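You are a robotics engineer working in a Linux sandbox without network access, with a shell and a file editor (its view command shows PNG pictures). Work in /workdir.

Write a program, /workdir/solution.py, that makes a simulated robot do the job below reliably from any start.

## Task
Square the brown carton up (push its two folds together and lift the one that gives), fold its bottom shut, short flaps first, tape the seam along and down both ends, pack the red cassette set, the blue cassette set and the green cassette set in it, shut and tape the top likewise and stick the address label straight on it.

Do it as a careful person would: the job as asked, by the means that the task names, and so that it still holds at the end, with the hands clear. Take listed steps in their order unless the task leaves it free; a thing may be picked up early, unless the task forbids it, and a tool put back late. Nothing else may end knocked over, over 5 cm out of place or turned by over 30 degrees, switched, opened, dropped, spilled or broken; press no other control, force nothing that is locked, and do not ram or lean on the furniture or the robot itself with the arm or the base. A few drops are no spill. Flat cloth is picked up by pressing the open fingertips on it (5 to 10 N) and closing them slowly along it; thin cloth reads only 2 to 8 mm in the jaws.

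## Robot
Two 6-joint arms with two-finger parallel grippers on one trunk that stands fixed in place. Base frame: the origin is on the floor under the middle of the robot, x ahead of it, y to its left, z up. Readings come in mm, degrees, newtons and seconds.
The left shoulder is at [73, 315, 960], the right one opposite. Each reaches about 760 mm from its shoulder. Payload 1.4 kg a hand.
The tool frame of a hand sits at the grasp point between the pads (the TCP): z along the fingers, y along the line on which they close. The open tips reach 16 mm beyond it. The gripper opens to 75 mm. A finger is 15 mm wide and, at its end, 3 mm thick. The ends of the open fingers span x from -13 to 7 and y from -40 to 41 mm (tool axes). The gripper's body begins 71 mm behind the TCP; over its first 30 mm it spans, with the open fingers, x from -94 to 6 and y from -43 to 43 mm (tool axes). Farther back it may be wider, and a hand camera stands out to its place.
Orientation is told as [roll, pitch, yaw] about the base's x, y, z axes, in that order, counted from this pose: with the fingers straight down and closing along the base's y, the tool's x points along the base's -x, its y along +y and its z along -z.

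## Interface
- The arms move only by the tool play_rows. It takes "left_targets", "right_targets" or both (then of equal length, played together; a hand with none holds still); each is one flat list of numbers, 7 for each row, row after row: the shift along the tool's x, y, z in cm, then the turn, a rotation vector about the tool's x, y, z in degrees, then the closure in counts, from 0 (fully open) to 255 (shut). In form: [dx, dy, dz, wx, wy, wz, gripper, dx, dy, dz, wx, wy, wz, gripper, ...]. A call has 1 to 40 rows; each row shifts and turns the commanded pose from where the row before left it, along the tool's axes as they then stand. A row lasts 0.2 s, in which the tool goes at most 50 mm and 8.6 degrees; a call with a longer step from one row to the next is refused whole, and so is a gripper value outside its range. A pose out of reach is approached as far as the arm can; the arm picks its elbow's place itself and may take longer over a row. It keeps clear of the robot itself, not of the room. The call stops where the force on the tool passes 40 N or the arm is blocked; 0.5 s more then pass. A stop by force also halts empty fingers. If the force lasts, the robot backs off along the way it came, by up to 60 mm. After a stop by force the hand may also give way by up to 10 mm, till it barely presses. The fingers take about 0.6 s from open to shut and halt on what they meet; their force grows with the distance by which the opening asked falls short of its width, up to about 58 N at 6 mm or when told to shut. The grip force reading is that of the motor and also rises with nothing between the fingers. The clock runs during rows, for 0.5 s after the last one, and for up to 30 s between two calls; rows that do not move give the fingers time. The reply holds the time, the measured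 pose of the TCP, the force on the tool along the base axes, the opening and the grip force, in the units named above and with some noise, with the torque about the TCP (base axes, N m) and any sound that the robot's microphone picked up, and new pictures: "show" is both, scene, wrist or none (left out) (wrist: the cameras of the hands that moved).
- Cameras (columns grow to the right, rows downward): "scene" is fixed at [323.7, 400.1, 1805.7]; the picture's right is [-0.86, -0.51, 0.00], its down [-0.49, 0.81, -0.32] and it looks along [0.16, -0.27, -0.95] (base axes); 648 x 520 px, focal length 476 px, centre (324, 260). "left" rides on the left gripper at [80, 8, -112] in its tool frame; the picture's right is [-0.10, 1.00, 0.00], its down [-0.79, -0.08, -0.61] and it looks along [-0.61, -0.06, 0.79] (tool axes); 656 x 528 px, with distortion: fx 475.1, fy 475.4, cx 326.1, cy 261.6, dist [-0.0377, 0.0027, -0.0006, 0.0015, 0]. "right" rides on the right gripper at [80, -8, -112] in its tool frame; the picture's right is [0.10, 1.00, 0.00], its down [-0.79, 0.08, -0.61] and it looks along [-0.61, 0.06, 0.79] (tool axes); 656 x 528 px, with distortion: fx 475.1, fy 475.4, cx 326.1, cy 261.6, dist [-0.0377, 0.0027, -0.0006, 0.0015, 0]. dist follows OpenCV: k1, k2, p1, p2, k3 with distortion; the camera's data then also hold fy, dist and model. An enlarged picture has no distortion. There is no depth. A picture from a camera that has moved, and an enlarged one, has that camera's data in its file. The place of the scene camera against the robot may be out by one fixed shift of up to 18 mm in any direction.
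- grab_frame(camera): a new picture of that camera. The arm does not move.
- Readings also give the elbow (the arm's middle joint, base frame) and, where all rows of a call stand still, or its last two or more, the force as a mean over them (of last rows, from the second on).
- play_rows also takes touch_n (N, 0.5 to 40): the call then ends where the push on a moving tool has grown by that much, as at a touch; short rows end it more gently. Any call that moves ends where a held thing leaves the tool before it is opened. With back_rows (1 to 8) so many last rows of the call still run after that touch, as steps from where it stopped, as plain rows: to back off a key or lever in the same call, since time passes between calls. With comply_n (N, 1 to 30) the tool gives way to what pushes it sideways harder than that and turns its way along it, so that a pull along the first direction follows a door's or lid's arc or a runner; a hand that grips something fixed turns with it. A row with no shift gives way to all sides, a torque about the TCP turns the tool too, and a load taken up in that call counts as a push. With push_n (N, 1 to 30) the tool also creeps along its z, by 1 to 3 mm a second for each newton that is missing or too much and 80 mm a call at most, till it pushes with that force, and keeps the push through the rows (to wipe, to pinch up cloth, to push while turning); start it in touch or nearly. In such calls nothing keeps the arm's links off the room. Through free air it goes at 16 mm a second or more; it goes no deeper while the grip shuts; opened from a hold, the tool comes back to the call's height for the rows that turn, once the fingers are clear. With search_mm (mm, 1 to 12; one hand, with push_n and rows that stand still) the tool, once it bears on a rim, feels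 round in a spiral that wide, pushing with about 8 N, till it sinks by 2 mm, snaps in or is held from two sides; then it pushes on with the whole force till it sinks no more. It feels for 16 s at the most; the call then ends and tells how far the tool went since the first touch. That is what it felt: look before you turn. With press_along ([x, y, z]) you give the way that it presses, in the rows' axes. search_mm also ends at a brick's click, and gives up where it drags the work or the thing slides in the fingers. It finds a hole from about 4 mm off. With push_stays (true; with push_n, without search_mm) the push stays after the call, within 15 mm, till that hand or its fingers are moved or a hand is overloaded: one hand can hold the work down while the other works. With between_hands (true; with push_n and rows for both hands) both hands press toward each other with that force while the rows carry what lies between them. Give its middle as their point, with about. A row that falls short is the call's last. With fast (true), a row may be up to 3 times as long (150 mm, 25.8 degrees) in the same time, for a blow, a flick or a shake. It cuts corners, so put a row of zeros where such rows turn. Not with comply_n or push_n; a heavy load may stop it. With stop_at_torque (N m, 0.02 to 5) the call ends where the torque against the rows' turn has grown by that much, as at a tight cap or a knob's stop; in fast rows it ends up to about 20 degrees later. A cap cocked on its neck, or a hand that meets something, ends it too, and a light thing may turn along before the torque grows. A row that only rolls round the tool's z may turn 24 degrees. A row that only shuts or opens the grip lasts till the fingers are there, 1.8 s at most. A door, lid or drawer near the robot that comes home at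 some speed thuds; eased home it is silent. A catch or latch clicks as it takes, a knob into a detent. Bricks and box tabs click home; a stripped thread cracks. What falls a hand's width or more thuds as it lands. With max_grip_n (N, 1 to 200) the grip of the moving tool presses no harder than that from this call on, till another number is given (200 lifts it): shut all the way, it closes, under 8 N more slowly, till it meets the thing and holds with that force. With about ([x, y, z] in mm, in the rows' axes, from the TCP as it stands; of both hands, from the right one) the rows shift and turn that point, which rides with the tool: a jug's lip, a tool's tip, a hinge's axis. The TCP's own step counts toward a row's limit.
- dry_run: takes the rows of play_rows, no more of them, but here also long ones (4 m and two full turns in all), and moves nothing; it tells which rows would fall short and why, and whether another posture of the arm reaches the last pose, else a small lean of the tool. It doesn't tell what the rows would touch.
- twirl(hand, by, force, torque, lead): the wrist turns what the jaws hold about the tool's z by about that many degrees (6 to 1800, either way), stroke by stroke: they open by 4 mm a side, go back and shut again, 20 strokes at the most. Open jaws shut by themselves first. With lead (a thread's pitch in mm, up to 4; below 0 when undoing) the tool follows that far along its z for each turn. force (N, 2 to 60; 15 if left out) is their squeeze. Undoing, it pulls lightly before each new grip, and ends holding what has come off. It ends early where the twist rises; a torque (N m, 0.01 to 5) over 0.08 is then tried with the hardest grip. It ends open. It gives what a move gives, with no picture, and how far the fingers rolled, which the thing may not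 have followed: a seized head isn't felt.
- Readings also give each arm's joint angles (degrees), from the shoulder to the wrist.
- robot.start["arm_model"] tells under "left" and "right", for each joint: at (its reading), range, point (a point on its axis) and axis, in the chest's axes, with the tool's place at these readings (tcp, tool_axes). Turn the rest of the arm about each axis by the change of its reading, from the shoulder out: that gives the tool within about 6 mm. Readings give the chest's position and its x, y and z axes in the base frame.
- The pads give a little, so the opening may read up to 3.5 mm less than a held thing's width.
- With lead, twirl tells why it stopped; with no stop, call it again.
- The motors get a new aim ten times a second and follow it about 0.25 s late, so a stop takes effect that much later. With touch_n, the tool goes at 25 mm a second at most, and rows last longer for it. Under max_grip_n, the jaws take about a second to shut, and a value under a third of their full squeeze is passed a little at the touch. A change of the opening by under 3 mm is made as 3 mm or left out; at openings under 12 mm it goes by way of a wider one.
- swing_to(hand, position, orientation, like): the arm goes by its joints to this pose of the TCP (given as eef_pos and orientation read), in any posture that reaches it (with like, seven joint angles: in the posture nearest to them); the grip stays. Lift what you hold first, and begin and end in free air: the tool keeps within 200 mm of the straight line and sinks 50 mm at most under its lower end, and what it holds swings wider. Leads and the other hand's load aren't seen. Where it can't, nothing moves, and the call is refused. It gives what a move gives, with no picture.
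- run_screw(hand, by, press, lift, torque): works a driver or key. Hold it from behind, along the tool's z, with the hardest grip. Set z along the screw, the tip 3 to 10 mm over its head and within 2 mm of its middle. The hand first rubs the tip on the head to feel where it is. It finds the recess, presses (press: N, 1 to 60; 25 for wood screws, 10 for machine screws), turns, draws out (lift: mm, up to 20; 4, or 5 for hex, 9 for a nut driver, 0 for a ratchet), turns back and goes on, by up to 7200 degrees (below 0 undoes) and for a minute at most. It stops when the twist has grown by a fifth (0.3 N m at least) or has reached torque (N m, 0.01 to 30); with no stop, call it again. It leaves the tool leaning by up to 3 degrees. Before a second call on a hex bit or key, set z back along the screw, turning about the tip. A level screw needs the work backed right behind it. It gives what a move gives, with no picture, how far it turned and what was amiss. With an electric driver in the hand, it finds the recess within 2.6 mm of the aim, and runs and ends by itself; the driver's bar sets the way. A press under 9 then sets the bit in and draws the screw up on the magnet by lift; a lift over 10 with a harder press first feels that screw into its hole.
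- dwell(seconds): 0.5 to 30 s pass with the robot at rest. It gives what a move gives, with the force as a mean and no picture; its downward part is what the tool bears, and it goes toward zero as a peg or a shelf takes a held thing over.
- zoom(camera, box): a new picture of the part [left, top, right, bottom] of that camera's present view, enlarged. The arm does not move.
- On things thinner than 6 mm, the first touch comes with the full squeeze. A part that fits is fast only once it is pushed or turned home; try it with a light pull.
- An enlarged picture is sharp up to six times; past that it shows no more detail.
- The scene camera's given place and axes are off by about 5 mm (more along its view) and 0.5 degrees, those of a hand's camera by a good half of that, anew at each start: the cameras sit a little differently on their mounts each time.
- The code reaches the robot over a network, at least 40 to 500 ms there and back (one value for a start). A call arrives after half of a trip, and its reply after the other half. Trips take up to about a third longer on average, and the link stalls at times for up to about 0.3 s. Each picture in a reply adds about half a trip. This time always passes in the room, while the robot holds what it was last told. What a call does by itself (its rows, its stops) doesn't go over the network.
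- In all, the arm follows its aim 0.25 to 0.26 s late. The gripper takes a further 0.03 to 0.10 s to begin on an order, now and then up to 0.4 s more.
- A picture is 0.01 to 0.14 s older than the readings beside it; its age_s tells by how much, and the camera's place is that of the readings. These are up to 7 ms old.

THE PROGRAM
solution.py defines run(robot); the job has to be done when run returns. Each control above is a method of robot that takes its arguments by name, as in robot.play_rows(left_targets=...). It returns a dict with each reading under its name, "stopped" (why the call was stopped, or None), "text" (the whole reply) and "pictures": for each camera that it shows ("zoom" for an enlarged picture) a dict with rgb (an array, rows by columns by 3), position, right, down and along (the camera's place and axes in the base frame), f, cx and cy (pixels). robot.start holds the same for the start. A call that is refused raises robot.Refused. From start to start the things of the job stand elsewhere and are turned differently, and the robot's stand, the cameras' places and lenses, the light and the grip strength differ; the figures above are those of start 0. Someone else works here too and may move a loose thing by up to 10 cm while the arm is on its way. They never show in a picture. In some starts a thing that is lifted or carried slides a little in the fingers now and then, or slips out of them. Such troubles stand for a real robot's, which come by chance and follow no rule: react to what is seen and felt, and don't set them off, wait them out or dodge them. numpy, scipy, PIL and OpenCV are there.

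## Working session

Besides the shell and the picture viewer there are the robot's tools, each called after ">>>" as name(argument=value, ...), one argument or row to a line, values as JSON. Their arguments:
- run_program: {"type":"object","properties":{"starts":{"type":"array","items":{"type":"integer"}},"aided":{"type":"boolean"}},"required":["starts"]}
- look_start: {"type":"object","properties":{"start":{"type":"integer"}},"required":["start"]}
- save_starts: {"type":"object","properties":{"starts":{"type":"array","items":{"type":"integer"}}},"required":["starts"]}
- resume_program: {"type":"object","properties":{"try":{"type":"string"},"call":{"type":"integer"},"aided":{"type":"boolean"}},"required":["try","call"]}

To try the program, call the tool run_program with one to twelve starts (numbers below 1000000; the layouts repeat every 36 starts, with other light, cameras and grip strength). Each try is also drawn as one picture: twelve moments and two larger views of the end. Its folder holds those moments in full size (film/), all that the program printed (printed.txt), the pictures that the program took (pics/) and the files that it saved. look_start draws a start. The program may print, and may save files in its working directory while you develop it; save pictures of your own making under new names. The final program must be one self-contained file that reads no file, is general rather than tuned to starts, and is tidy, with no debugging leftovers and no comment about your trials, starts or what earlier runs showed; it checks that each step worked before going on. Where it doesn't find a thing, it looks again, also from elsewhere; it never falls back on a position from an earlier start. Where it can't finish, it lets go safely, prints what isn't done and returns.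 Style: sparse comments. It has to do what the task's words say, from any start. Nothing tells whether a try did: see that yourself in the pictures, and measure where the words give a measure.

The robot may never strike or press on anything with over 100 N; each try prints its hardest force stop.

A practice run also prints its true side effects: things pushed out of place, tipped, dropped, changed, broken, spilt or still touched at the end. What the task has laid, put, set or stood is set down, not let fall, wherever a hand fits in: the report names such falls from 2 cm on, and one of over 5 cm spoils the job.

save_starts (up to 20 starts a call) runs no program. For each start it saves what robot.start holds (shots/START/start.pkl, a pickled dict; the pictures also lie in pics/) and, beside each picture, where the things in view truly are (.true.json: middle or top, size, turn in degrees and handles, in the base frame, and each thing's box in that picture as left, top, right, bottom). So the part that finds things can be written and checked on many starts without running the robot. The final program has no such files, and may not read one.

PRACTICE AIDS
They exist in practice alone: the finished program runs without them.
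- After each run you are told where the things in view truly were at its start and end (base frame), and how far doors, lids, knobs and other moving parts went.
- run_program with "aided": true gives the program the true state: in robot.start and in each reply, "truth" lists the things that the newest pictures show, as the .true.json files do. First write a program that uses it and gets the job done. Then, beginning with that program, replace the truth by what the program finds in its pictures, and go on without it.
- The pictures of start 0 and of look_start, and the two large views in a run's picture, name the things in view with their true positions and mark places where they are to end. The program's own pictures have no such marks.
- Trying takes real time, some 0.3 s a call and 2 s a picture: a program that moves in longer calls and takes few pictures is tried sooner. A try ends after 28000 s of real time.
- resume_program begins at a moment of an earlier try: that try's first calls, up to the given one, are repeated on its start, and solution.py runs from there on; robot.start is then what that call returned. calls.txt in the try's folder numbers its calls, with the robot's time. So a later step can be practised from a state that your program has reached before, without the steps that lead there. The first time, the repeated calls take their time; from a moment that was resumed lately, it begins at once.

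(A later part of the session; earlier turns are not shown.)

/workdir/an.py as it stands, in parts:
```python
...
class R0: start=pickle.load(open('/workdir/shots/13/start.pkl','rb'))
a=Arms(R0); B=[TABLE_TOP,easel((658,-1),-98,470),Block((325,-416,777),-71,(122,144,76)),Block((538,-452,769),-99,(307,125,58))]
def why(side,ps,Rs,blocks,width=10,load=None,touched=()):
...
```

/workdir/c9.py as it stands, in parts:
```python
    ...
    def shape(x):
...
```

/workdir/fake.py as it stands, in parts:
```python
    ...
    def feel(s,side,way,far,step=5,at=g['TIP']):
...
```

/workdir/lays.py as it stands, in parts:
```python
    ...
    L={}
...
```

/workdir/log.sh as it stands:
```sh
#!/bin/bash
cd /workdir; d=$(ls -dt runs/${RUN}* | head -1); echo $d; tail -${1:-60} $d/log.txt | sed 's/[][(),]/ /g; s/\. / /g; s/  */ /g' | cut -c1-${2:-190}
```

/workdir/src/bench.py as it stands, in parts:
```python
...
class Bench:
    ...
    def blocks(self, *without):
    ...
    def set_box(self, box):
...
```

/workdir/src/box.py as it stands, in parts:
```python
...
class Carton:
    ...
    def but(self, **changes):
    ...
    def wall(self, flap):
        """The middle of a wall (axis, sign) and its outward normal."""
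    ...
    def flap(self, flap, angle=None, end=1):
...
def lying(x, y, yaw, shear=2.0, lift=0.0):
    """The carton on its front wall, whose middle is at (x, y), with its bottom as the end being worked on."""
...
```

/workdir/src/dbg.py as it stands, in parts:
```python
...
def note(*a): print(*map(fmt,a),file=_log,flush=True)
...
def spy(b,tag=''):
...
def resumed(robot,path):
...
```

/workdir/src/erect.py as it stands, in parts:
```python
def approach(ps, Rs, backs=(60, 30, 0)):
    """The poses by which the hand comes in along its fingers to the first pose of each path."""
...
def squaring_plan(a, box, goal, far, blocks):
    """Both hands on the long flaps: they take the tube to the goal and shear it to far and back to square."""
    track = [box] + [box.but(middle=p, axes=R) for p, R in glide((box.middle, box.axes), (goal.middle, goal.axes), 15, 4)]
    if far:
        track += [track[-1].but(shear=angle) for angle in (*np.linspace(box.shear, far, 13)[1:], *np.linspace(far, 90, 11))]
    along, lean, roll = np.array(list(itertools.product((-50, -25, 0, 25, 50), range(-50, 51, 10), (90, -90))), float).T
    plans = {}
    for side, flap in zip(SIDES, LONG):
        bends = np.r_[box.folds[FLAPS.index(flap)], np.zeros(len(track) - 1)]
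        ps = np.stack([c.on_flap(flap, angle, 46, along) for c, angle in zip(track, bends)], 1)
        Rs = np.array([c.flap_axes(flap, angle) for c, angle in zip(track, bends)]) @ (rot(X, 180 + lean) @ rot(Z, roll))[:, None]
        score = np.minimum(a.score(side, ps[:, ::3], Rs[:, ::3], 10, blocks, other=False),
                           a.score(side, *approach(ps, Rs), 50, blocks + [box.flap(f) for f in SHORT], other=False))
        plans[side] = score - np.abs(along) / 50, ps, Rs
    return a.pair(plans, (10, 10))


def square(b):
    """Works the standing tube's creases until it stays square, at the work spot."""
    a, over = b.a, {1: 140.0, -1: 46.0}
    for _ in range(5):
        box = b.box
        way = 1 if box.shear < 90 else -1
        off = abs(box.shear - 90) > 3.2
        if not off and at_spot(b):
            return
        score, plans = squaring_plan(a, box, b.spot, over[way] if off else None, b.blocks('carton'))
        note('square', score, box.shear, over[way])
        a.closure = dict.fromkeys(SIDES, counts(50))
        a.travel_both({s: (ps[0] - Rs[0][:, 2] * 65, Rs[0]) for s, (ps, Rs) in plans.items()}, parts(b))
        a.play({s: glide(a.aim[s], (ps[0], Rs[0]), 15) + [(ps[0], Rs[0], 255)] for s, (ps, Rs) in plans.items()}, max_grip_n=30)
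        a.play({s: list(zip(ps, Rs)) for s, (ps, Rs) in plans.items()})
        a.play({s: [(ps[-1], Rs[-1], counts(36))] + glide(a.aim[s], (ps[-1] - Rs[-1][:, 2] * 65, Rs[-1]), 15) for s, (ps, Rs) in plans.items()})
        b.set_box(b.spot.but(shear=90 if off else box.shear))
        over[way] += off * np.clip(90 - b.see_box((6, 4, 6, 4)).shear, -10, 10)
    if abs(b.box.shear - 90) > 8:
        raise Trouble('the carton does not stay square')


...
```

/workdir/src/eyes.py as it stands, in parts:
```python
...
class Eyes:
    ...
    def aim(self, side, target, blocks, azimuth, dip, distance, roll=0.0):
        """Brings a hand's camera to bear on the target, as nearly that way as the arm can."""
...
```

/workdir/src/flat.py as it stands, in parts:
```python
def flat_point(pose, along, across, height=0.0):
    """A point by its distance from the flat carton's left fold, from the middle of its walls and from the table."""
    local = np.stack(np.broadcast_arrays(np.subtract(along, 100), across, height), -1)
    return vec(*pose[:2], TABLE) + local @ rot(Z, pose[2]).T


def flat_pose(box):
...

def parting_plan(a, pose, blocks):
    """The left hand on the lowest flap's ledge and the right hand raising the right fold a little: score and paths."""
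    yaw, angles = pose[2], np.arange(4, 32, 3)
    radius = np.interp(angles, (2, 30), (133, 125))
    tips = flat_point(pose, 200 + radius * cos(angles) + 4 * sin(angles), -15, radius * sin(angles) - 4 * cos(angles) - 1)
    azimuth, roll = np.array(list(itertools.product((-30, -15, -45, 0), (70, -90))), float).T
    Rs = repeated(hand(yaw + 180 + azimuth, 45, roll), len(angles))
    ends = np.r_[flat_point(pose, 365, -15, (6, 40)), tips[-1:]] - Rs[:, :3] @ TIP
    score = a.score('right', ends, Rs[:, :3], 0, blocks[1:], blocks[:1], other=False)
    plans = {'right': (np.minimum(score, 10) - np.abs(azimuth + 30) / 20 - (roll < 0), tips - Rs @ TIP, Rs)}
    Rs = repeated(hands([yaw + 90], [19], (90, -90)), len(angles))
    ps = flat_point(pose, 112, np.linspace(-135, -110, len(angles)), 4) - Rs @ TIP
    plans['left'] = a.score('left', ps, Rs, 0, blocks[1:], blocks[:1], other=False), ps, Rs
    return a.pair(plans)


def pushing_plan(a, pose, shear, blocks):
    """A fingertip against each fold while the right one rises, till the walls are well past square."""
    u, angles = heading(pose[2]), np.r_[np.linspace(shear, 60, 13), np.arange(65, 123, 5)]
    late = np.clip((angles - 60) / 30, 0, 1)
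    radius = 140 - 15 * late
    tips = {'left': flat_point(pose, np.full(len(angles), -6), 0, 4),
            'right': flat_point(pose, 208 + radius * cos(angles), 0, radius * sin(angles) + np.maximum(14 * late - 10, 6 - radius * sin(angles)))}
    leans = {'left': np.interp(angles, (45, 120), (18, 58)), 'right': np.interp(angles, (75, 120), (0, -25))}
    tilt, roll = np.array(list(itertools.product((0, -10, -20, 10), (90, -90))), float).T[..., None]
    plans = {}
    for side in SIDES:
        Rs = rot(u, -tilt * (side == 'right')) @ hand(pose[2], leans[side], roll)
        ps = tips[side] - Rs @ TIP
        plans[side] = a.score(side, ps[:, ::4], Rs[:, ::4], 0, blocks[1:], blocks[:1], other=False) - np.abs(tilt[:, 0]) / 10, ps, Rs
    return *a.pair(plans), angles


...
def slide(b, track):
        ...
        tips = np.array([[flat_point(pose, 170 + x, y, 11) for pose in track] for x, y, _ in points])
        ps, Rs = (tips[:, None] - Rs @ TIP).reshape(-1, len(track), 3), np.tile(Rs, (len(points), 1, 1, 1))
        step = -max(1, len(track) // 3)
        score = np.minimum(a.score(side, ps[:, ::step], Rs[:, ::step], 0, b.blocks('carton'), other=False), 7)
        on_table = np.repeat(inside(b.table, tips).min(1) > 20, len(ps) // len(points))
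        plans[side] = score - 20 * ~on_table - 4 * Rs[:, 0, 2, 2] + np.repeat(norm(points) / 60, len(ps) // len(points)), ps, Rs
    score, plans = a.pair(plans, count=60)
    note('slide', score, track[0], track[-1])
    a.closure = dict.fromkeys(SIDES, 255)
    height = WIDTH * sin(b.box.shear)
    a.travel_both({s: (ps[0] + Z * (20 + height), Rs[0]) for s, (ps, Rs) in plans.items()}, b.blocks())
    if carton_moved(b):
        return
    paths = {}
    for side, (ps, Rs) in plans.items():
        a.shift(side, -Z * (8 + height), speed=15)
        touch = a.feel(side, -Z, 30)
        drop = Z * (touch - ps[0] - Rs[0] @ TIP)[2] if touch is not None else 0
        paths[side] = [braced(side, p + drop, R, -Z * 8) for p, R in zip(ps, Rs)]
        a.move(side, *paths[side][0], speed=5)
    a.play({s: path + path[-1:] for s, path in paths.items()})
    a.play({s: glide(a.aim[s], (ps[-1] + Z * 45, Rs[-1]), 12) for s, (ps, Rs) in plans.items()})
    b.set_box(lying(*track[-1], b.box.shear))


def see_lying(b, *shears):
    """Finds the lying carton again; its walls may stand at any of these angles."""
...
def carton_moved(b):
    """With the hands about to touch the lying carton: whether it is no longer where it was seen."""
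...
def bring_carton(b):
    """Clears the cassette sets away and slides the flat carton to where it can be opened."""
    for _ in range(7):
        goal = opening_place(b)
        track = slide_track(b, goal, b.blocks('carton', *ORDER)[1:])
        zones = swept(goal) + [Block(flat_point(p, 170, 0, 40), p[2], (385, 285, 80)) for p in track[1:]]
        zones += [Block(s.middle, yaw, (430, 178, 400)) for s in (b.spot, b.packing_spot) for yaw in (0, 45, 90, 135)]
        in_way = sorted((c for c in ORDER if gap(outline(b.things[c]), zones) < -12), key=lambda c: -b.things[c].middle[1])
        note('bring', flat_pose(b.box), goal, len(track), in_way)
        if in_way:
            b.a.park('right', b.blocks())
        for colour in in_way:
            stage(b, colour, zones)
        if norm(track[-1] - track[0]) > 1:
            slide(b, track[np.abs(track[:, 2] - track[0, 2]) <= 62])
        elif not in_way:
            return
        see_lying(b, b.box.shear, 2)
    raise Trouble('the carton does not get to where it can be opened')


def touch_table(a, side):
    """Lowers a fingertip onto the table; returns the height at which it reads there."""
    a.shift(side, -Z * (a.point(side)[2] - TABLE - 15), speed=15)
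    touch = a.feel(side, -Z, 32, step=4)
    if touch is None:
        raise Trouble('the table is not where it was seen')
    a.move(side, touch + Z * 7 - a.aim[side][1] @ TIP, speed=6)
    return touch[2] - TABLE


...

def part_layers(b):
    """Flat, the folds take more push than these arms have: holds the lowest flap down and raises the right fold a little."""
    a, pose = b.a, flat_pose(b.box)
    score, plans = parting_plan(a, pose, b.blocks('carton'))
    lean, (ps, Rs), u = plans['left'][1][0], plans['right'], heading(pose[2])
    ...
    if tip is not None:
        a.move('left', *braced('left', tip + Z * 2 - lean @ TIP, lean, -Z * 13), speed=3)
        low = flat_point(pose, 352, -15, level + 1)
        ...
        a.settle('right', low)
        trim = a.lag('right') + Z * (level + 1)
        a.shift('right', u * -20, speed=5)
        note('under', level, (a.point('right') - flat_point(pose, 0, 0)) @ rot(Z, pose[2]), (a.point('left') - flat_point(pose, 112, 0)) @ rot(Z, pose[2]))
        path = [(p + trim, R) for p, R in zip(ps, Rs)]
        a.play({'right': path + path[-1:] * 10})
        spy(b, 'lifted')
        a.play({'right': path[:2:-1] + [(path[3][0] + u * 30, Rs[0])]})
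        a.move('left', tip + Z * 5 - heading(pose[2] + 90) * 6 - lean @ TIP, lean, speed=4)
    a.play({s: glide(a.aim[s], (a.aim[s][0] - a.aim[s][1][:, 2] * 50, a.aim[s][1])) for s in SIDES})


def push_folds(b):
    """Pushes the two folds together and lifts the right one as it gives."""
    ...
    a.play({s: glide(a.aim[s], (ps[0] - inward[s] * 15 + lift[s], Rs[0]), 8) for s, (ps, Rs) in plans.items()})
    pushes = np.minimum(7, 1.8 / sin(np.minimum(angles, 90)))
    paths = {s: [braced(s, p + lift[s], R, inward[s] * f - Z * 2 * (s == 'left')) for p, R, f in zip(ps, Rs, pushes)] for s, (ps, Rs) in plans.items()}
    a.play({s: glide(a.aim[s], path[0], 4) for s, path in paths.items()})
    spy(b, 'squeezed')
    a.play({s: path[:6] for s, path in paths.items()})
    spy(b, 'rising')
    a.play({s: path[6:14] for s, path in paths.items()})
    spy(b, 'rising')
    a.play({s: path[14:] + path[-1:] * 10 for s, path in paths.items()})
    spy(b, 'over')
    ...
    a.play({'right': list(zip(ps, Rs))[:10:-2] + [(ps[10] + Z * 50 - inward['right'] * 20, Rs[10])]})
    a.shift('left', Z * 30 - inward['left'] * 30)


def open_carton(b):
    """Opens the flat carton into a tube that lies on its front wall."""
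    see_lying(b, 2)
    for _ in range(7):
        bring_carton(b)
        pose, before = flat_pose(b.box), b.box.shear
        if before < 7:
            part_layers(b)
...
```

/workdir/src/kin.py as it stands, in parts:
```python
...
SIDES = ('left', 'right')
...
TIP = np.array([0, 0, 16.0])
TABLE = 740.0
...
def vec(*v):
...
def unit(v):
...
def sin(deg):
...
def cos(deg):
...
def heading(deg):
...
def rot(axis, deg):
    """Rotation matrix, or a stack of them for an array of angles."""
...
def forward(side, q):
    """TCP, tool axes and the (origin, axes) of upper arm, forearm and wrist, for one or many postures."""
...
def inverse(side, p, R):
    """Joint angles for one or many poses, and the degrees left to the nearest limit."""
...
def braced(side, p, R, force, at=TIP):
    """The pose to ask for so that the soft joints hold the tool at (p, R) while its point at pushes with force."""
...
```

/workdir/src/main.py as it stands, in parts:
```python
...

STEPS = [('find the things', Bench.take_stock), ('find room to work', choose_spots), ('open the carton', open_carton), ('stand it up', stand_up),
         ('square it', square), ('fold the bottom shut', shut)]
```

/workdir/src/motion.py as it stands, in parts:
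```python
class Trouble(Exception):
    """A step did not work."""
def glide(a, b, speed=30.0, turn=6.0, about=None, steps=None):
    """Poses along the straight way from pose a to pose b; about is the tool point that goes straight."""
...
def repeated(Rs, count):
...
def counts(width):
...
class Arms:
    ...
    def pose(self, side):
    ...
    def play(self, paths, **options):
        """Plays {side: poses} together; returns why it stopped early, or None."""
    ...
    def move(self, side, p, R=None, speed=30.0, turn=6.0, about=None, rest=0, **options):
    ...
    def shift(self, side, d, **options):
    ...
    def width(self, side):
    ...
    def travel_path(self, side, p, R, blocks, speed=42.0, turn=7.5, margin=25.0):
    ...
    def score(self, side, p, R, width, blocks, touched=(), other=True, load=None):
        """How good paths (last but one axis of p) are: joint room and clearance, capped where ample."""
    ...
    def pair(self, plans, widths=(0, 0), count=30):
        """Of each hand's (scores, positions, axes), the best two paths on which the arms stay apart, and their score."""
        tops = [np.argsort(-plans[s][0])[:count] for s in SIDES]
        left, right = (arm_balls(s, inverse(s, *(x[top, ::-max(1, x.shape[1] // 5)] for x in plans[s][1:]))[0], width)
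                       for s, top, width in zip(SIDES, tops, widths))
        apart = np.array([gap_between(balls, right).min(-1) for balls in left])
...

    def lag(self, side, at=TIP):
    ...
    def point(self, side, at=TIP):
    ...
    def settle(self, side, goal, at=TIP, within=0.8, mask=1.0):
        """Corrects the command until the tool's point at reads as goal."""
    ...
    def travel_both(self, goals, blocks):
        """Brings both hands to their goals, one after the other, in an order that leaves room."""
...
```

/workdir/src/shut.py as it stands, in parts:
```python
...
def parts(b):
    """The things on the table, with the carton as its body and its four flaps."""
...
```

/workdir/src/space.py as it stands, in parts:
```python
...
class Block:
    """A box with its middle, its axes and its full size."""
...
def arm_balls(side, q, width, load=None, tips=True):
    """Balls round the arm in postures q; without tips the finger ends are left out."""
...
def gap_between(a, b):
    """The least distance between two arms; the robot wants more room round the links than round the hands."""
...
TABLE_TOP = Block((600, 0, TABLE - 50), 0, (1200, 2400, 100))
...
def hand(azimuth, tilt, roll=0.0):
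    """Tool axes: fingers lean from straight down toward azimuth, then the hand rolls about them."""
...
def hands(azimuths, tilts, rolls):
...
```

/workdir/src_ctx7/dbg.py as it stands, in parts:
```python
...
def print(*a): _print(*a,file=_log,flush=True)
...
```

```bash
cd /workdir && python3 - <<'E'
s=open('src/flat.py').read()
s=s.replace('''        trim = a.lag('right') + Z * (level + 1)
        a.shift('right', u * -20, speed=5)
        note('under', level, (a.point('right') - flat_point(pose, 0, 0)) @ rot(Z, pose[2]), (a.point('left') - flat_point(pose, 112, 0)) @ rot(Z, pose[2]))
        path = [(p + trim, R) for p, R in zip(ps, Rs)]
        a.play({'right': path + path[-1:] * 10})
        spy(b, 'lifted')
        a.play({'right': path[:2:-1] + [(path[3][0] + u * 30, Rs[0])]})
''','''        spy(b, 'low')
        trim = a.lag('right') + Z * level
        path = [braced('right', p + trim, R, -4 * (u * cos(angle) + Z * sin(angle))) for p, R, angle in zip(ps, Rs, PARTING)]
        a.move('right', *path[0], speed=5)
        note('under', level, (a.point('right') - flat_point(pose, 0, 0)) @ rot(Z, pose[2]), (a.point('left') - flat_point(pose, 112, 0)) @ rot(Z, pose[2]))
        spy(b, 'under')
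        a.play({'right': path[:4]})
        spy(b, 'rising')
        a.play({'right': path[4:] + path[-1:] * 10})
        spy(b, 'lifted')
        a.play({'right': path[:4:-1] + [(ps[5] + trim + u * 25, Rs[0])]})
''')
s=s.replace('''    yaw, angles = pose[2], np.arange(4, 32, 3)
    radius = np.interp(angles, (2, 30), (133, 125))
    tips = flat_point(pose, 200 + radius * cos(angles) + 4 * sin(angles), -15, radius * sin(angles) - 4 * cos(angles) - 1)
''','''    yaw, angles = pose[2], PARTING
    tips = flat_point(pose, 200 + 135 * cos(angles) + 4.7 * sin(angles), -15, 135 * sin(angles) - 4.7 * cos(angles))
''')
s=s.replace("def flat_point(","PARTING = np.arange(2, 33, 2.5)\n\n\ndef flat_point(",1)
s=s.replace('''    a.play({s: path + path[-1:] for s, path in paths.items()})
''','''    a.play({s: path + [(path[-1][0] + 7 * unit(path[-1][0] - path[-2][0]), path[-1][1])] for s, path in paths.items()})
''')
s=s.replace('''    """Clears the cassette sets away and slides the flat carton to where it can be opened."""
''','''    """Clears the cassette sets away and slides the flat carton to where it can be opened."""
''')
s=s.replace('''    see_lying(b, 2)
    for _ in range(7):
        bring_carton(b)
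        pose, before''','''    for _ in range(TRIES):
        bring_carton(b)
        pose, before''')
s=s.replace('''def open_carton(b):''','''def make_room(b):
    see_lying(b, 2)
    bring_carton(b)


TRIES = 3


def open_carton(b):''')
open('src/flat.py','w').write(s)
s=open('src/main.py').read()
s=s.replace("('open the carton', open_carton)","('make room', make_room), ('open the carton', open_carton)")
open('src/main.py','w').write(s)
E
./mk3.sh 3 058 1; OMP_NUM_THREADS=1 python3 fake.py 13 | tail -3
```

```text
resume /workdir/runs/058_start13/ck_1.pkl 94
moved? [0. 0. 0.] 1.0 500.0

13 ok 10s cpu 275s sim 0 !!
```

>>> resume_program(
  try="058_start13",
  call=94,
  aided=true,
)

```text
start 13: the program ran to its end; ended at 437 s after 242 calls; force stops 0; side effects: none; picture: runs/060_start13/film.png
truly, at the start (base frame, mm): brown carton middle [487.0, 71.0, 742.0], turned -88.0 degrees; cassette set middle [334.0, 405.0, 776.0], turned -81.0 degrees; brown carton inside top [444.0, 70.0, 813.0], turned -88.0 degrees; cassette set middle [346.0, 212.0, 776.0], turned 174.0 degrees; cassette set middle [508.0, 344.0, 776.0], turned -116.0 degrees; address label middle [305.0, -424.0, 815.0], turned -71.0 degrees; brown carton back bottom flap middle [408.0, -72.0, 751.0], turned to 0.0 degrees (shut 90.0, open 0.0); brown carton front bottom flap middle [403.0, 68.0, 742.0], turned to 0.0 degrees (shut 90.0, open 0.0); brown carton left bottom flap middle [406.0, 98.0, 748.0], turned to 0.0 degrees (shut 90.0, open 0.0); brown carton back wall middle [492.0, -68.0, 751.0], turned to 178.0 degrees (shut 90.0, open 0.0); brown carton left wall middle [485.0, 102.0, 748.0], turned to 2.0 degrees (shut 90.0, open 0.0); brown carton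 back top flap middle [576.0, -65.0, 751.0], turned to 0.0 degrees (shut 90.0, open 0.0); brown carton front top flap middle [570.0, 75.0, 742.0], turned to 0.0 degrees (shut 90.0, open 0.0); brown carton left top flap middle [565.0, 105.0, 748.0], turned to 0.0 degrees (shut 90.0, open 0.0); label feeder middle [330.0, -416.0, 777.0], turned -71.0 degrees
truly, at the end (base frame, mm): brown carton middle [510.0, 123.0, 742.0], turned -89.0 degrees; cassette set middle [334.0, 405.0, 776.0], turned -81.0 degrees; brown carton inside top [468.0, 122.0, 814.0], turned -89.0 degrees; cassette set middle [352.0, 530.0, 776.0], turned -180.0 degrees; cassette set middle [481.0, 479.0, 776.0], turned -90.0 degrees; brown carton left bottom flap middle [430.0, 151.0, 749.0], turned to -0.3 degrees (shut 90.0, open 0.0); brown carton right bottom flap middle [433.0, -49.0, 744.0], turned to -0.3 degrees (shut 90.0, open 0.0); brown carton back bottom flap middle [429.0, -19.0, 750.0], turned to 0.8 degrees (shut 90.0, open 0.0); brown carton front bottom flap middle [426.0, 121.0, 742.0], turned to 0.8 degrees (shut 90.0, open 0.0); brown carton right wall middle [513.0, -48.0, 744.0], turned to 2.0 degrees (shut 90.0, open 0.0); brown carton back wall middle [513.0, -17.0, 751.0], turned to 178.0 degrees (shut 90.0, open 0.0); brown carton left wall middle [510.0, 153.0, 748.0], turned to 2.0 degrees (shut 90.0, open 0.0); brown carton right top flap middle [593.0, -46.0, 744.0], turned to 0.6 degrees (shut 90.0, open 0.0); brown carton back top flap middle [596.0, -16.0, 751.0], turned to -0.9 degrees (shut 90.0, open 0.0); brown carton left top flap middle [590.0, 154.0, 748.0], turned to -0.5 degrees (shut 90.0, open 0.0); brown carton front top flap middle [594.0, 124.0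, 742.0], turned to 0.7 degrees (shut 90.0, open 0.0)
truly, parts that move: brown carton back bottom flap turns from 90 (shut) to 0 (open) degrees: 0 at the start, 0 to 2 on the way, 0.8 at the end; brown carton front bottom flap turns from 90 (shut) to 0 (open) degrees: 0 at the start, -0.4 to 0.8 on the way, 0.8 at the end; brown carton left bottom flap turns from 90 (shut) to 0 (open) degrees: 0 at the start, -0.3 to 0.7 on the way, -0.3 at the end; brown carton back wall turns from 90 (shut) to 0 (open) degrees: 178 at the start, 172.4 to 178 on the way, 178 at the end; brown carton left wall turns from 90 (shut) to 0 (open) degrees: 2 at the start, 2 to 7.6 on the way, 2 at the end; brown carton back top flap turns from 90 (shut) to 0 (open) degrees: 0 at the start, -0.9 to 0.6 on the way, -0.9 at the end; brown carton front top flap turns from 90 (shut) to 0 (open) degrees: 0 at the start, 0 to 0.7 on the way, 0.7 at the end; brown carton left top flap turns from 90 (shut) to 0 (open) degrees: 0 at the start, -0.5 to 0 on the way, -0.5 at the end
```

```bash
cd /workdir && RUN=060 ./log.sh 48 170
```

```text
runs/060_start13
pick blue 0 0 0 26 0 0 -1 15.0 15.0
slide 13.7 478.6 66 -88.3 480 90 -90 
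moved? -0.47 0.77 0.22 1.0 1830
 seen 480.9 9.6 746.9 -90.1 2.6 0 0 0 0 | W 2.0 489.5 17 746.5 -90.0 0 
bring 481.1 79.6 -90.1 481.1 79.6 -90.1 3 
== checkpoint 2 call 153 t 221.0 cpu 9.9
>> 3 open the carton
bring 481.1 79.6 -90.1 481.1 79.6 -90.1 3 
part 6.7 0 0.71 -0.71 0.33 -0 -0.95 
moved? -0.4 2 -0.2 1.0 1900
ledge 3.6 6.3 3.8 -0.1 -112.2 7.4 
 #194 low W 2.0 494.5 16 746.5 -91.0 0 l -15 -1 -7 -1 -2 13 0.0 r 0 -1 -3 2 -1 2 0.0 
under 7.6 336 -17.6 8.7 -0.2 -113.2 6 
 #196 under W 2.0 494.5 16 746.5 -91.0 0 l -15 -1 -7 0 -1 12 0.0 r 2 7 1 3 -7 4 0.0 
 #198 rising W 5.5 494.5 16.5 750.5 -90.0 0 l -15 -1 -7 0 -1 13 0.0 r 1 8 5 0 -3 -1 0.0 
 #200 lifted W 5.5 Bb:1 488.5 30.5 796.5 -86.0 21 l -11 -3 -5 -1 1 8 0.0 r -3 8 5 2 -3 -1 0.0 
 seen 492.3 24.7 748 -86.8 3.5 0 0 0 0 | W 2.0 499.5 30 746.5 -86.0 0 
bring 488.4 94.5 -86.8 488.4 94.5 -86.8 5 
part 10.0 0.32 0.63 -0.71 0.33 0.02 -0.95 
moved? -1.1 -0.3 -0.4 1.0 1800
ledge 4.2 6.3 3.0 0.1 -111.6 7.3 
 #247 low W 2.0 506 28.5 746.5 -87.0 0 l -14 -1 -8 0 -2 7 0.0 r 0 -2 -1 1 0 0 0.0 
under 7.5 335.6 -15.2 8.6 0 -113.5 6.6 
 #249 under W 2.0 506 31.5 746.5 -87.0 0 l -14 -2 -8 0 -1 7 0.0 r -3 6 2 1 -4 1 0.0 
 #251 rising W 7.6 506 32 753 -87.0 0 l -14 -2 -8 1 0 8 0.0 r -4 6 4 3 -2 -1 0.0 
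 #253 lifted W 2.0 504 42 746.5 -88.0 0 l -8 -2 -5 -1 1 6 0.0 r 1 -1 1 0 0 -1 0.0 
 seen 496.4 37.2 748.7 -88.2 4.1 0 0 0 0 | W 2.0 504 42 746.5 -88.0 0 
bring 494.1 107 -88.2 494.1 107 -88.2 5 green 
pick green 0 0 0 26 0 0 -1 14.5 11.3
 seen 496 35.4 748.7 -88.4 4.1 0 0 0 0 | W 2.0 504 42 746.5 -88.0 0 
bring 494 105.2 -88.4 494 105.2 -88.4 5 
part 10.0 0.34 0.62 -0.71 0.33 0.01 -0.95 
moved? -1 1.8 -0.4 1.0 1810
ledge 3.8 6.3 2.4 -1.1 -112.3 6.2 
 #320 low W 2.0 508.5 41 746.5 -89.0 0 l -15 0 -8 -2 -1 14 0.0 r 1 0 0 0 -1 2 0.0 
under 7.2 334.7 -17.5 7.9 -0.6 -113.7 5.6 
 #322 under W 2.0 508.5 42 746.5 -89.0 0 l -15 0 -8 -1 -1 12 0.0 r 1 7 4 -2 -6 3 0.0 
 #324 rising W 7.0 508.5 42.5 752.5 -89.0 0 l -15 0 -8 -2 -1 14 0.0 r 0 8 7 0 -3 -2 0.0 
 #326 lifted W 4.2 Bb:2 Rb:-2 499.5 55.5 804.5 -85.0 23 l -11 -2 -6 -1 0 11 0.0 r -4 9 5 1 -4 -1 0.0 
 seen 503.6 47.5 748.2 -89.6 3.7 0 0 0 0 | W 2.0 511.5 53 746.5 -89.0 0 
Traceback most recent call last :
 File "solution.py" line 1933 in run
 note '>>' i name ; step b ; save b i 
 ~~~~^^^
 File "solution.py" line 1549 in open_carton
 raise Trouble 'the carton does not open' 
<run_path>.Trouble: the carton does not open
```

```bash
cd /workdir && cat > t7.py <<'E'
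from an import *
for pose in (vec(480,80,-90),vec(450,60,-90),vec(510,60,-90),vec(480,-30,-90),vec(480,200,-90),vec(480,80,-75),vec(480,80,-105)):
    print(pose)
    box=lying(*pose,25); touched=[box.flap((0,-1)),box.flap((1,1)),TABLE_TOP]
    for lean in (45,55,65):
        out=[]
        for roll in (90,-90):
          for az in (15,0,-15,-30,-45):
            R=hand(pose[2]+90+az,lean,roll); at=vec(0,-40.5*np.sign(R[2,1]),16)
            ps=flat_point(pose,112,vec(-135,-135,-112),vec(35,3,3))-R@at
            s=a.score('left',ps[None],np.array([[R]*3]),75,[],touched,other=False)[0]
            out.append('%4d'%s)
          out.append('  x=%s|'%R[:,0].round(1))
        print('   ',lean,*out)
E
python3 t7.py
```

```text
[480.  80. -90.]
    45   15   15   15   15   15   x=[ 0.7  0.7 -0. ]|  -29   -8    9    5    3   x=[-0.7 -0.7 -0. ]|
    55   15    9   -1   -7   -7   x=[ 0.7  0.7 -0. ]|  -31   -6   -2    5    4   x=[-0.7 -0.7 -0. ]|
    65    2  -19  -30  -36   -7   x=[ 0.7  0.7 -0. ]|  -30   -2   -2   -7    0   x=[-0.7 -0.7 -0. ]|
[450.  60. -90.]
    45   15   11    5    5    8   x=[ 0.7  0.7 -0. ]|  -39  -15    3    5    3   x=[-0.7 -0.7 -0. ]|
    55    3   -8  -15  -18  -14   x=[ 0.7  0.7 -0. ]|  -42  -15   -7   -7    2   x=[-0.7 -0.7 -0. ]|
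    65  -13  -29  -36  -35   -7   x=[ 0.7  0.7 -0. ]|  -46  -12  -33  -10   -7   x=[-0.7 -0.7 -0. ]|
[510.  60. -90.]
    45   15   15   15   15   15   x=[ 0.7  0.7 -0. ]|  -27   -6   10    5    3   x=[-0.7 -0.7 -0. ]|
    55   15   15   10    5    7   x=[ 0.7  0.7 -0. ]|  -27   -4   12    9    4   x=[-0.7 -0.7 -0. ]|
    65   13   -4  -16  -18  -13   x=[ 0.7  0.7 -0. ]|  -25    0  -10    2    0   x=[-0.7 -0.7 -0. ]|
[480. -30. -90.]
    45   15   15   15   15   15   x=[ 0.7  0.7 -0. ]|  -43  -21   -2    5    3   x=[-0.7 -0.7 -0. ]|
    55   15   12    4   -1   -1   x=[ 0.7  0.7 -0. ]|  -46  -19    0    9    4   x=[-0.7 -0.7 -0. ]|
    65    8  -11  -25  -30  -24   x=[ 0.7  0.7 -0. ]|  -48  -15  -20   -8    0   x=[-0.7 -0.7 -0. ]|
[480. 200. -90.]
    45   15   15   14   10    9   x=[ 0.7  0.7 -0. ]|   -5    9   10    5    3   x=[-0.7 -0.7 -0. ]|
    55   14   -2   -9  -11   -9   x=[ 0.7  0.7 -0. ]|   -5  -10  -10    2    4   x=[-0.7 -0.7 -0. ]|
    65  -13  -29  -18  -33  -28   x=[ 0.7  0.7 -0. ]|   -3  -30  -32  -16    0   x=[-0.7 -0.7 -0. ]|
[480.  80. -75.]
    45   15   15   15   15   15   x=[ 0.5  0.9 -0. ]|  -57  -33  -11    5    3   x=[-0.5 -0.9 -0. ]|
    55   15   15   14    2   -3   x=[ 0.5  0.9 -0. ]|  -90  -34   -9    4    4   x=[-0.5 -0.9 -0. ]|
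    65   13    8  -14  -27  -30   x=[ 0.5  0.9 -0. ]|  -59  -34   -5  -22  -10   x=[-0.5 -0.9 -0. ]|
[ 480.   80. -105.]
    45   15   15   15   15    7   x=[ 0.9  0.5 -0. ]|   -2   15   13    5    3   x=[-0.9 -0.5 -0. ]|
    55    6   -4   -9   -9    0   x=[ 0.9  0.5 -0. ]|   -1   -5    3    9    4   x=[-0.9 -0.5 -0. ]|
    65  -22  -31   -7  -15   -8   x=[ 0.9  0.5 -0. ]|  -29  -12  -13   -1    0   x=[-0.9 -0.5 -0. ]|
```

```bash
cd /workdir && python3 - <<'E'
s=open('src/flat.py').read()
s=s.replace("PARTING = np.arange(2, 33, 2.5)","PARTING, LEDGE = np.arange(2, 28, 2.5), 98.0")
s=s.replace('''    Rs = repeated(hands([yaw + 90], [19], (90, -90)), len(angles))
    ps = flat_point(pose, 112, np.linspace(-135, -110, len(angles)), 4) - Rs @ TIP
    plans['left'] = a.score('left', ps, Rs, 0, blocks[1:], blocks[:1], other=False), ps, Rs
    return a.pair(plans)
''','''    Rs = repeated(hands([yaw + 90], (50, 46), [90]), len(angles))
    ps = flat_point(pose, LEDGE, np.linspace(-135, -110, len(angles)), 4) - Rs @ lower_tip(Rs[0, 0])
    plans['left'] = np.minimum(a.score('left', ps, Rs, 75, blocks[1:], blocks[:1], other=False), (10, 9)), ps, Rs
    return a.pair(plans, (75, 0))
''')
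s=s.replace('''def parting_plan(''','''def lower_tip(R):
    """The end of the lower finger of an open hand."""
    return vec(0, -40.5 * np.sign(R[2, 1]), 16)


def parting_plan(''')
a=s.index('def touch_table'); z=s.index('def part_layers')
s=s[:a]+'''def touch_table(a, side, at=TIP):
    """Lowers a fingertip onto the table; returns the height at which it reads there."""
    a.shift(side, -Z * (a.point(side, at)[2] - TABLE - 15), speed=15)
    touch = a.feel(side, -Z, 32, 4, at)
    if touch is None:
        raise Trouble('the table is not where it was seen')
    a.move(side, touch + Z * 7 - a.aim[side][1] @ at, speed=6)
    return touch[2] - TABLE


def find_ledge(a, pose, R):
    """Slides a left fingertip in over the lowest flap, which stands out a little, and sets it down there."""
    at = lower_tip(R)
    level, height = touch_table(a, 'left', at), 5.3
    for attempt in range(5):
        for across in (-135, -123, -117, -111 + 2 * attempt):
            tip = flat_point(pose, LEDGE, across, level + height)
            a.move('left', tip - R @ at + a.lag('left', at) * (across > -130), speed=5)
            a.settle('left', tip, at, 0.7, Z)
        tip = a.feel('left', -Z, 15, 3, at)
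        landing = 0 if tip is None else tip[2] - TABLE - level
        note('ledge', level, height, landing, (a.point('left', at) - flat_point(pose, LEDGE, 0)) @ rot(Z, pose[2]))
        if 1.5 < landing < 5.5:
            return tip
        height += 1.2 * np.sign(3.5 - landing)
        a.shift('left', -R[:, 2] * 16, speed=6)
    return None


'''+s[z:]
s=s.replace('''    a.closure = dict.fromkeys(SIDES, 255)
    a.travel_both({'left': (flat_point(pose, 112, -135, 35) - lean @ TIP, lean),''','''    a.closure, at = {'left': 0, 'right': 255}, lower_tip(lean)
    a.travel_both({'left': (flat_point(pose, LEDGE, -135, 35) - lean @ at, lean),''')
s=s.replace("braced('left', tip + Z * 2 - lean @ TIP, lean, -Z * 13)","braced('left', tip + Z * 2 - lean @ at, lean, -Z * 11, at)")
s=s.replace("(a.point('left') - flat_point(pose, 112, 0)) @ rot(Z, pose[2]))\n        spy(b, 'under')","(a.point('left', at) - flat_point(pose, LEDGE, 0)) @ rot(Z, pose[2]))\n        spy(b, 'under')")
s=s.replace("a.move('left', tip + Z * 5 - heading(pose[2] + 90) * 6 - lean @ TIP, lean, speed=4)","a.move('left', tip + Z * 3 - heading(pose[2] + 90) * 4 - lean @ at, lean, speed=4)\n        a.shift('left', Z * 4 - heading(pose[2] + 90) * 14, speed=6)")
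s=s.replace("pushes = np.minimum(7, 1.8 / sin(np.minimum(angles, 90)))","pushes = np.minimum(11, 3.6 / sin(np.minimum(angles, 90)))")
s=s.replace("if before < 7:","if before < 5.5:")
open('src/flat.py','w').write(s)
E
./mk3.sh 3 060 2; OMP_NUM_THREADS=1 python3 fake.py 13 | tail -12
```

```text
resume /workdir/runs/060_start13/ck_2.pkl 153
moved? [0. 0. 0.] 1.0 500.0
ledge -1.0 5.3 -2.2 [   0.1 -111.    -3.1]
ledge -1.0 6.5 -1.0 [   0.1 -109.    -1.9]
ledge -1.0 7.7 0.2 [   0.1 -107.    -0.7]
ledge -1.0 8.9 1.5 [   0.1 -105.     0.5]
ledge -1.0 10.1 2.7 [   0.1 -103.     1.7]
under -1.1 [327.7 -15.3   3.7] [  -2.1 -120.5  -12.8]
bring [481.1  79.6 -90.1] [481.1  79.6 -90.1] 3 ()
push 13.4 ([-0.   -0.31 -0.95] [ 0.17 -0.   -0.98])
moved? [0. 0. 0.] 1.0 500.0

13 ok 3s cpu 317s sim 0 !!
```

>>> resume_program(
  try="060_start13",
  call=153,
  aided=true,
)

```text
start 13: the program ran to its end; ended at 330 s after 87 calls; force stops 0; side effects: none; picture: runs/061_start13/film.png
truly, at the start (base frame, mm): brown carton middle [487.0, 71.0, 742.0], turned -88.0 degrees; cassette set middle [334.0, 405.0, 776.0], turned -81.0 degrees; brown carton inside top [444.0, 70.0, 813.0], turned -88.0 degrees; cassette set middle [346.0, 212.0, 776.0], turned 174.0 degrees; cassette set middle [508.0, 344.0, 776.0], turned -116.0 degrees; address label middle [305.0, -424.0, 815.0], turned -71.0 degrees; brown carton back bottom flap middle [408.0, -72.0, 751.0], turned to 0.0 degrees (shut 90.0, open 0.0); brown carton front bottom flap middle [403.0, 68.0, 742.0], turned to 0.0 degrees (shut 90.0, open 0.0); brown carton left bottom flap middle [406.0, 98.0, 748.0], turned to 0.0 degrees (shut 90.0, open 0.0); brown carton back wall middle [492.0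, -68.0, 751.0], turned to 178.0 degrees (shut 90.0, open 0.0); brown carton left wall middle [485.0, 102.0, 748.0], turned to 2.0 degrees (shut 90.0, open 0.0); brown carton back top flap middle [576.0, -65.0, 751.0], turned to 0.0 degrees (shut 90.0, open 0.0); brown carton front top flap middle [570.0, 75.0, 742.0], turned to 0.0 degrees (shut 90.0, open 0.0); brown carton left top flap middle [565.0, 105.0, 748.0], turned to 0.0 degrees (shut 90.0, open 0.0); label feeder middle [330.0, -416.0, 777.0], turned -71.0 degrees
truly, at the end (base frame, mm): brown carton middle [501.0, 97.0, 742.0], turned -91.0 degrees; cassette set middle [334.0, 405.0, 776.0], turned -81.0 degrees; cassette set middle [352.0, 530.0, 776.0], turned -180.0 degrees; cassette set middle [479.0, 456.0, 776.0], turned -90.0 degrees; brown carton back bottom flap middle [415.0, 29.0, 867.0], turned to 0.0 degrees (shut 90.0, open 0.0); brown carton left bottom flap middle [423.0, 166.0, 805.0], turned to 0.3 degrees (shut 90.0, open 0.0); brown carton right bottom flap middle [418.0, -37.0, 803.0], turned to -0.0 degrees (shut 90.0, open 0.0); brown carton back wall middle [499.0, 27.0, 867.0], turned to 120.0 degrees (shut 90.0, open 0.0); brown carton left wall middle [503.0, 164.0, 805.0], turned to 60.0 degrees (shut 90.0, open 0.0); brown carton right wall middle [498.0, -39.0, 803.0], turned to 60.0 degrees (shut 90.0, open 0.0); brown carton front bottom flap middle [417.0, 99.0, 742.0], turned to 0.1 degrees (shut 90.0, open 0.0); brown carton back top flap middle [583.0, 25.0, 866.0], turned to 0.5 degrees (shut 90.0, open 0.0); brown carton left top flap middle [582.0, 162.0, 805.0], turned to 0.0 degrees (shut 90.0, open 0.0); brown carton right top flap middle [578.0, -41.0,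 803.0], turned to -0.1 degrees (shut 90.0, open 0.0); brown carton front top flap middle [585.0, 95.0, 742.0], turned to 0.1 degrees (shut 90.0, open 0.0); label feeder middle [330.0, -416.0, 777.0], turned -71.0 degrees
truly, parts that move: brown carton back bottom flap turns from 90 (shut) to 0 (open) degrees: 0 at the start, 0 to 0 on the way, 0 at the end; brown carton front bottom flap turns from 90 (shut) to 0 (open) degrees: 0 at the start, 0 to 0.1 on the way, 0.1 at the end; brown carton left bottom flap turns from 90 (shut) to 0 (open) degrees: 0 at the start, 0 to 0.5 on the way, 0.3 at the end; brown carton back wall turns from 90 (shut) to 0 (open) degrees: 178 at the start, 64.5 to 178 on the way, 120 at the end; brown carton left wall turns from 90 (shut) to 0 (open) degrees: 2 at the start, 2 to 115.6 on the way, 60 at the end; brown carton back top flap turns from 90 (shut) to 0 (open) degrees: 0 at the start, 0 to 0.6 on the way, 0.5 at the end; brown carton front top flap turns from 90 (shut) to 0 (open) degrees: 0 at the start, 0 to 0.1 on the way, 0.1 at the end; brown carton left top flap turns from 90 (shut) to 0 (open) degrees: 0 at the start, 0 to 0 on the way, 0 at the end
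```

```bash
cd /workdir && RUN=061 ./log.sh 48 170
```

```text
runs/061_start13
>> 3 open the carton
bring 481.1 79.6 -90.1 481.1 79.6 -90.1 3 
part 6.7 0 0.71 -0.71 0.77 -0 -0.64 
moved? 0.4 2.1 -0.1 1.0 2350
ledge 3.3 5.3 3.2 -0.7 -107.1 6.4 
 #189 low W 2.0 497.5 15 746.5 -91.0 0 l -14 3 -16 2 -1 7 74.2 r 1 0 -5 1 0 0 0.0 
under 7.6 335.5 -15.6 9 -0.3 -108.8 5.3 
 #191 under W 2.0 498 17 746.5 -91.0 0 l -13 2 -16 1 0 8 74.2 r 1 7 -1 2 -7 4 0.0 
 #193 rising W 5.3 498.5 19 750.5 -90.0 0 l -13 2 -16 0 -1 8 74.2 r 0 7 4 0 -3 -2 0.0 
 #195 lifted W 20.3 498.5 23.5 768 -90.0 0 l -13 2 -16 1 0 8 74.2 r 0 7 5 2 -3 -2 0.0 
 seen 490.8 14.4 751.5 -90.5 6.4 0 0 0 0 | W 5.3 498 19.5 750.5 -90.0 0 
bring 491.4 84 -90.5 491.4 84 -90.5 5 
push 13.0 -0 -0.31 -0.95 0.34 -0 -0.94 
moved? -0.56 -0.14 -0.21 1.0 2020
 #225 squeezed W 4.5 498.5 18 749.5 -90.0 0 l -1 -19 4 0 8 4 0.0 r 6 28 3 0 -9 0 0.0 
 #227 rising W 16.2 500.5 27.5 773 -92.0 3 l -2 -15 3 -2 5 0 0.0 r 5 21 4 -2 -6 0 0.0 
 #229 rising W 60.4 502 59.5 805 -91.0 0 l -3 -7 0 0 2 0 0.0 r 0 14 -1 -3 -5 2 0.0 
 #231 over W 115.5 502 127.5 810 -91.0 1 l -2 -3 -3 -2 2 3 0.0 r 0 7 -1 1 -1 1 0.0 
 seen 492.8 54.7 804.8 -92.0 60.7 0 0 0 0 | W 60.0 500 62 804.5 -91.0 0 
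== checkpoint 3 call 240 t 329.5 cpu 7.6
```

```bash
cd /workdir && python3 - <<'E'
s=open('src/flat.py').read()
a=s.index('TRIES = 3')
s=s[:a]+'''def open_carton(b):
    """Opens the flat carton into a tube that lies on its front wall."""
    parted = False
    for _ in range(9):
        bring_carton(b)
        pose, before = flat_pose(b.box), b.box.shear
        if before < 9 and not parted:
            parted = part_layers(b)
            see_lying(b, 6, 14)
            continue
        if push_folds(b):
            b.things['carton'], parted = Block(flat_point(pose, 130, 0, 75), pose[2], (280, 250, 150)), False
            see_lying(b, 60, 45, 25, before)
        else:
            see_lying(b, before)
        if b.box.shear > 48:
            return
    raise Trouble('the carton does not open')
'''
s=s.replace('''    if carton_moved(b):
        return
    for side in SIDES:
        a.level(side)''','''    if carton_moved(b):
        return False
    for side in SIDES:
        a.level(side)''')
s=s.replace('''a.aim[s][1][:, 2] * 50, a.aim[s][1])) for s in SIDES})
''','''a.aim[s][1][:, 2] * 50, a.aim[s][1])) for s in SIDES})
    return tip is not None
''')
s=s.replace('''    if carton_moved(b):
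        return
    a.level('left')''','''    if carton_moved(b):
        return False
    a.level('left')''')
s=s.replace('''    a.shift('left', Z * 30 - inward['left'] * 30)
''','''    a.shift('left', Z * 30 - inward['left'] * 30)
    return True
''')
s=s.replace('''        spy(b, 'low')
''','').replace('''        spy(b, 'under')
        a.play({'right': path[:4]})
        spy(b, 'rising')
        a.play({'right': path[4:] + path[-1:] * 10})''','''        a.play({'right': path + path[-1:] * 10})''')
s=s.replace('''    spy(b, 'squeezed')
    a.play({s: path[:6] for s, path in paths.items()})
    spy(b, 'rising')
    a.play({s: path[6:14] for s, path in paths.items()})
    spy(b, 'rising')
    a.play({s: path[14:] + path[-1:] * 10 for s, path in paths.items()})''','''    a.play({s: path[:1] * 2 + path + path[-1:] * 10 for s, path in paths.items()})''')
s=s.replace("np.r_[np.linspace(shear, 60, 13), np.arange(65, 123, 5)]","np.r_[np.linspace(min(shear, 50), 60, 13), np.arange(65, 123, 5)]")
open('src/flat.py','w').write(s)
E
./mk3.sh 6 061 3; OMP_NUM_THREADS=1 python3 fake.py 13 | tail -22
```

```text
resume /workdir/runs/061_start13/ck_3.pkl 240
>> 4 stand it up
stand 10.0 left [403.8  23.7 895.7] [ 0.55 -0.79 -0.27]
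>> 5 square it
square 12.2 56.7 140.0
Traceback (most recent call last):
  File "/workdir/solution.py", line 1933, in run
    note('>>',i,name); step(b); save(b,i)
                       ~~~~^^^
  File "/workdir/solution.py", line 1630, in square
    a.travel_both({s: (ps[0] - Rs[0][:, 2] * 65, Rs[0]) for s, (ps, Rs) in plans.items()}, parts(b))
    ~~~~~~~~~~~~~^^^^^^^^^^^^^^^^^^^^^^^^^^^^^^^^^^^^^^^^^^^^^^^^^^^^^^^^^^^^^^^^^^^^^^^^^^^^^^^^^^^
  File "/workdir/solution.py", line 973, in travel_both
    raise Trouble('the arms cannot both get to their places')
Trouble: the arms cannot both get to their places


13 Trouble('the arms cannot both get to their places') 2s cpu 359s sim 0 !!
```

```bash
cd /workdir && cat > t7.py <<'E'
from an import *
b=resumed(R0,'/workdir/runs/061_start13/ck_3.pkl'); a=b.a
b.set_box(b.spot.but(shear=56.7))
a.aim={s:forward(s,vec(-40, -5, 88, 75, 90, 0))[:2] for s in SIDES}
s,pl=squaring_plan(a,b.box,b.spot,140,b.blocks('carton')); a.closure=dict.fromkeys(SIDES,counts(50))
for side,(ps,Rs) in pl.items():
    print((ps[0]-b.box.middle)@b.box.axes,(Rs[0].T@b.box.axes).round(2)[2], a.width(side))
    why(side,np.array([ps[0]-Rs[0][:,2]*65]),Rs[:1],parts(b),a.width(side))
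    try: a.travel_path(side,ps[0]-Rs[0][:,2]*65,Rs[0],parts(b)); print('ok')
    except Trouble as e: print(e)
g={s:(ps[0]-Rs[0][:,2]*65,Rs[0]) for s,(ps,Rs) in pl.items()}
print(gap_between(*[arm_balls(s,inverse(s,*g[s])[0],50) for s in SIDES]))
E
python3 t7.py
```

```text
[13.4 60.5 94. ] [ 0.8  0.  -0.6] 50.00000000000001
   l 0 [471, 10, 995] q [34, 18, 94, 19, 85, -4] room 60 gap 21 block 10 ball 33 touched 1000
ok
[ 11.6 -60.5  94. ] [ 0.5  0.  -0.9] 50.00000000000001
   r 0 [405, -93, 1009] q [37, 25, 69, 79, 119, 76] room 11 gap 27 block 11 ball 43 touched 1000
ok
-4.122869599353976
```

```bash
cd /workdir && python3 - <<'E'
s=open('src/motion.py').read()
s=s.replace('''        left, right = (arm_balls(s, inverse(s, *(x[top, ::-max(1, x.shape[1] // 5)] for x in plans[s][1:]))[0], width)
''','''        moments = np.unique(np.linspace(0, plans['left'][1].shape[1] - 1, 7).astype(int))
        left, right = (arm_balls(s, inverse(s, *(x[top][:, moments] for x in plans[s][1:]))[0], width)
''')
open('src/motion.py','w').write(s)
s=open('src/erect.py').read()
s=s.replace('''        plans[side] = score - np.abs(along) / 50, ps, Rs
    return a.pair(plans, (10, 10))
''','''        Rs = Rs[:, [0, *range(len(track)), -1]]
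        ps = np.hstack([ps[:, :1] - 60 * Rs[:, :1, :, 2], ps, ps[:, -1:] - 60 * Rs[:, -1:, :, 2]])
        plans[side] = score - np.abs(along) / 50, ps, Rs
    return a.pair(plans, (36, 36), 40)
''')
a=s.index("        a.closure = dict.fromkeys(SIDES, counts(50))"); z=s.index("        b.set_box(b.spot.but(shear=90 if off")
s=s[:a]+'''        a.closure = dict.fromkeys(SIDES, counts(40))
        a.travel_both({s: (ps[0], Rs[0]) for s, (ps, Rs) in plans.items()}, parts(b))
        a.play({s: glide(a.aim[s], (ps[1], Rs[1]), 15) + [(ps[1], Rs[1], 255)] for s, (ps, Rs) in plans.items()}, max_grip_n=30)
        spy(b, 'pinched')
        a.play({s: list(zip(ps, Rs))[1:-1] for s, (ps, Rs) in plans.items()})
        spy(b, 'sheared')
        a.play({s: [(ps[-2], Rs[-2], counts(36))] + glide(a.aim[s], (ps[-1], Rs[-1]), 15) for s, (ps, Rs) in plans.items()})
'''+s[z:]
s=s.replace("a.score(side, *approach(ps, Rs), 50, blocks","a.score(side, *approach(ps, Rs), 40, blocks")
open('src/erect.py','w').write(s)
E
./mk3.sh 6 061 3; OMP_NUM_THREADS=1 python3 fake.py 13 | tail -22
```

```text
resume /workdir/runs/061_start13/ck_3.pkl 240
>> 4 stand it up
stand 10.0 left [403.8  23.7 895.7] [ 0.55 -0.79 -0.27]
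>> 5 square it
square 7.4 56.7 140.0
>> 6 fold the bottom shut
straddle 8.7 [[-0.59 -0.   -0.81] [-0.    1.   -0.  ] [ 0.81  0.   -0.59]]
right [ -0.3 -31.4  39.3] left [-74.1  -0.8  27.5]
first 9.4 [-75.  72. 104.] [[-0.17  0.   -0.98] [-0.    1.    0.  ] [ 0.98 -0.   -0.17]]
second 12.5 [[ 0.37 -0.64 -0.67] [-0.87 -0.5   0.  ] [-0.33  0.58 -0.74]]

13 ok 4s cpu 420s sim 0 !!
```

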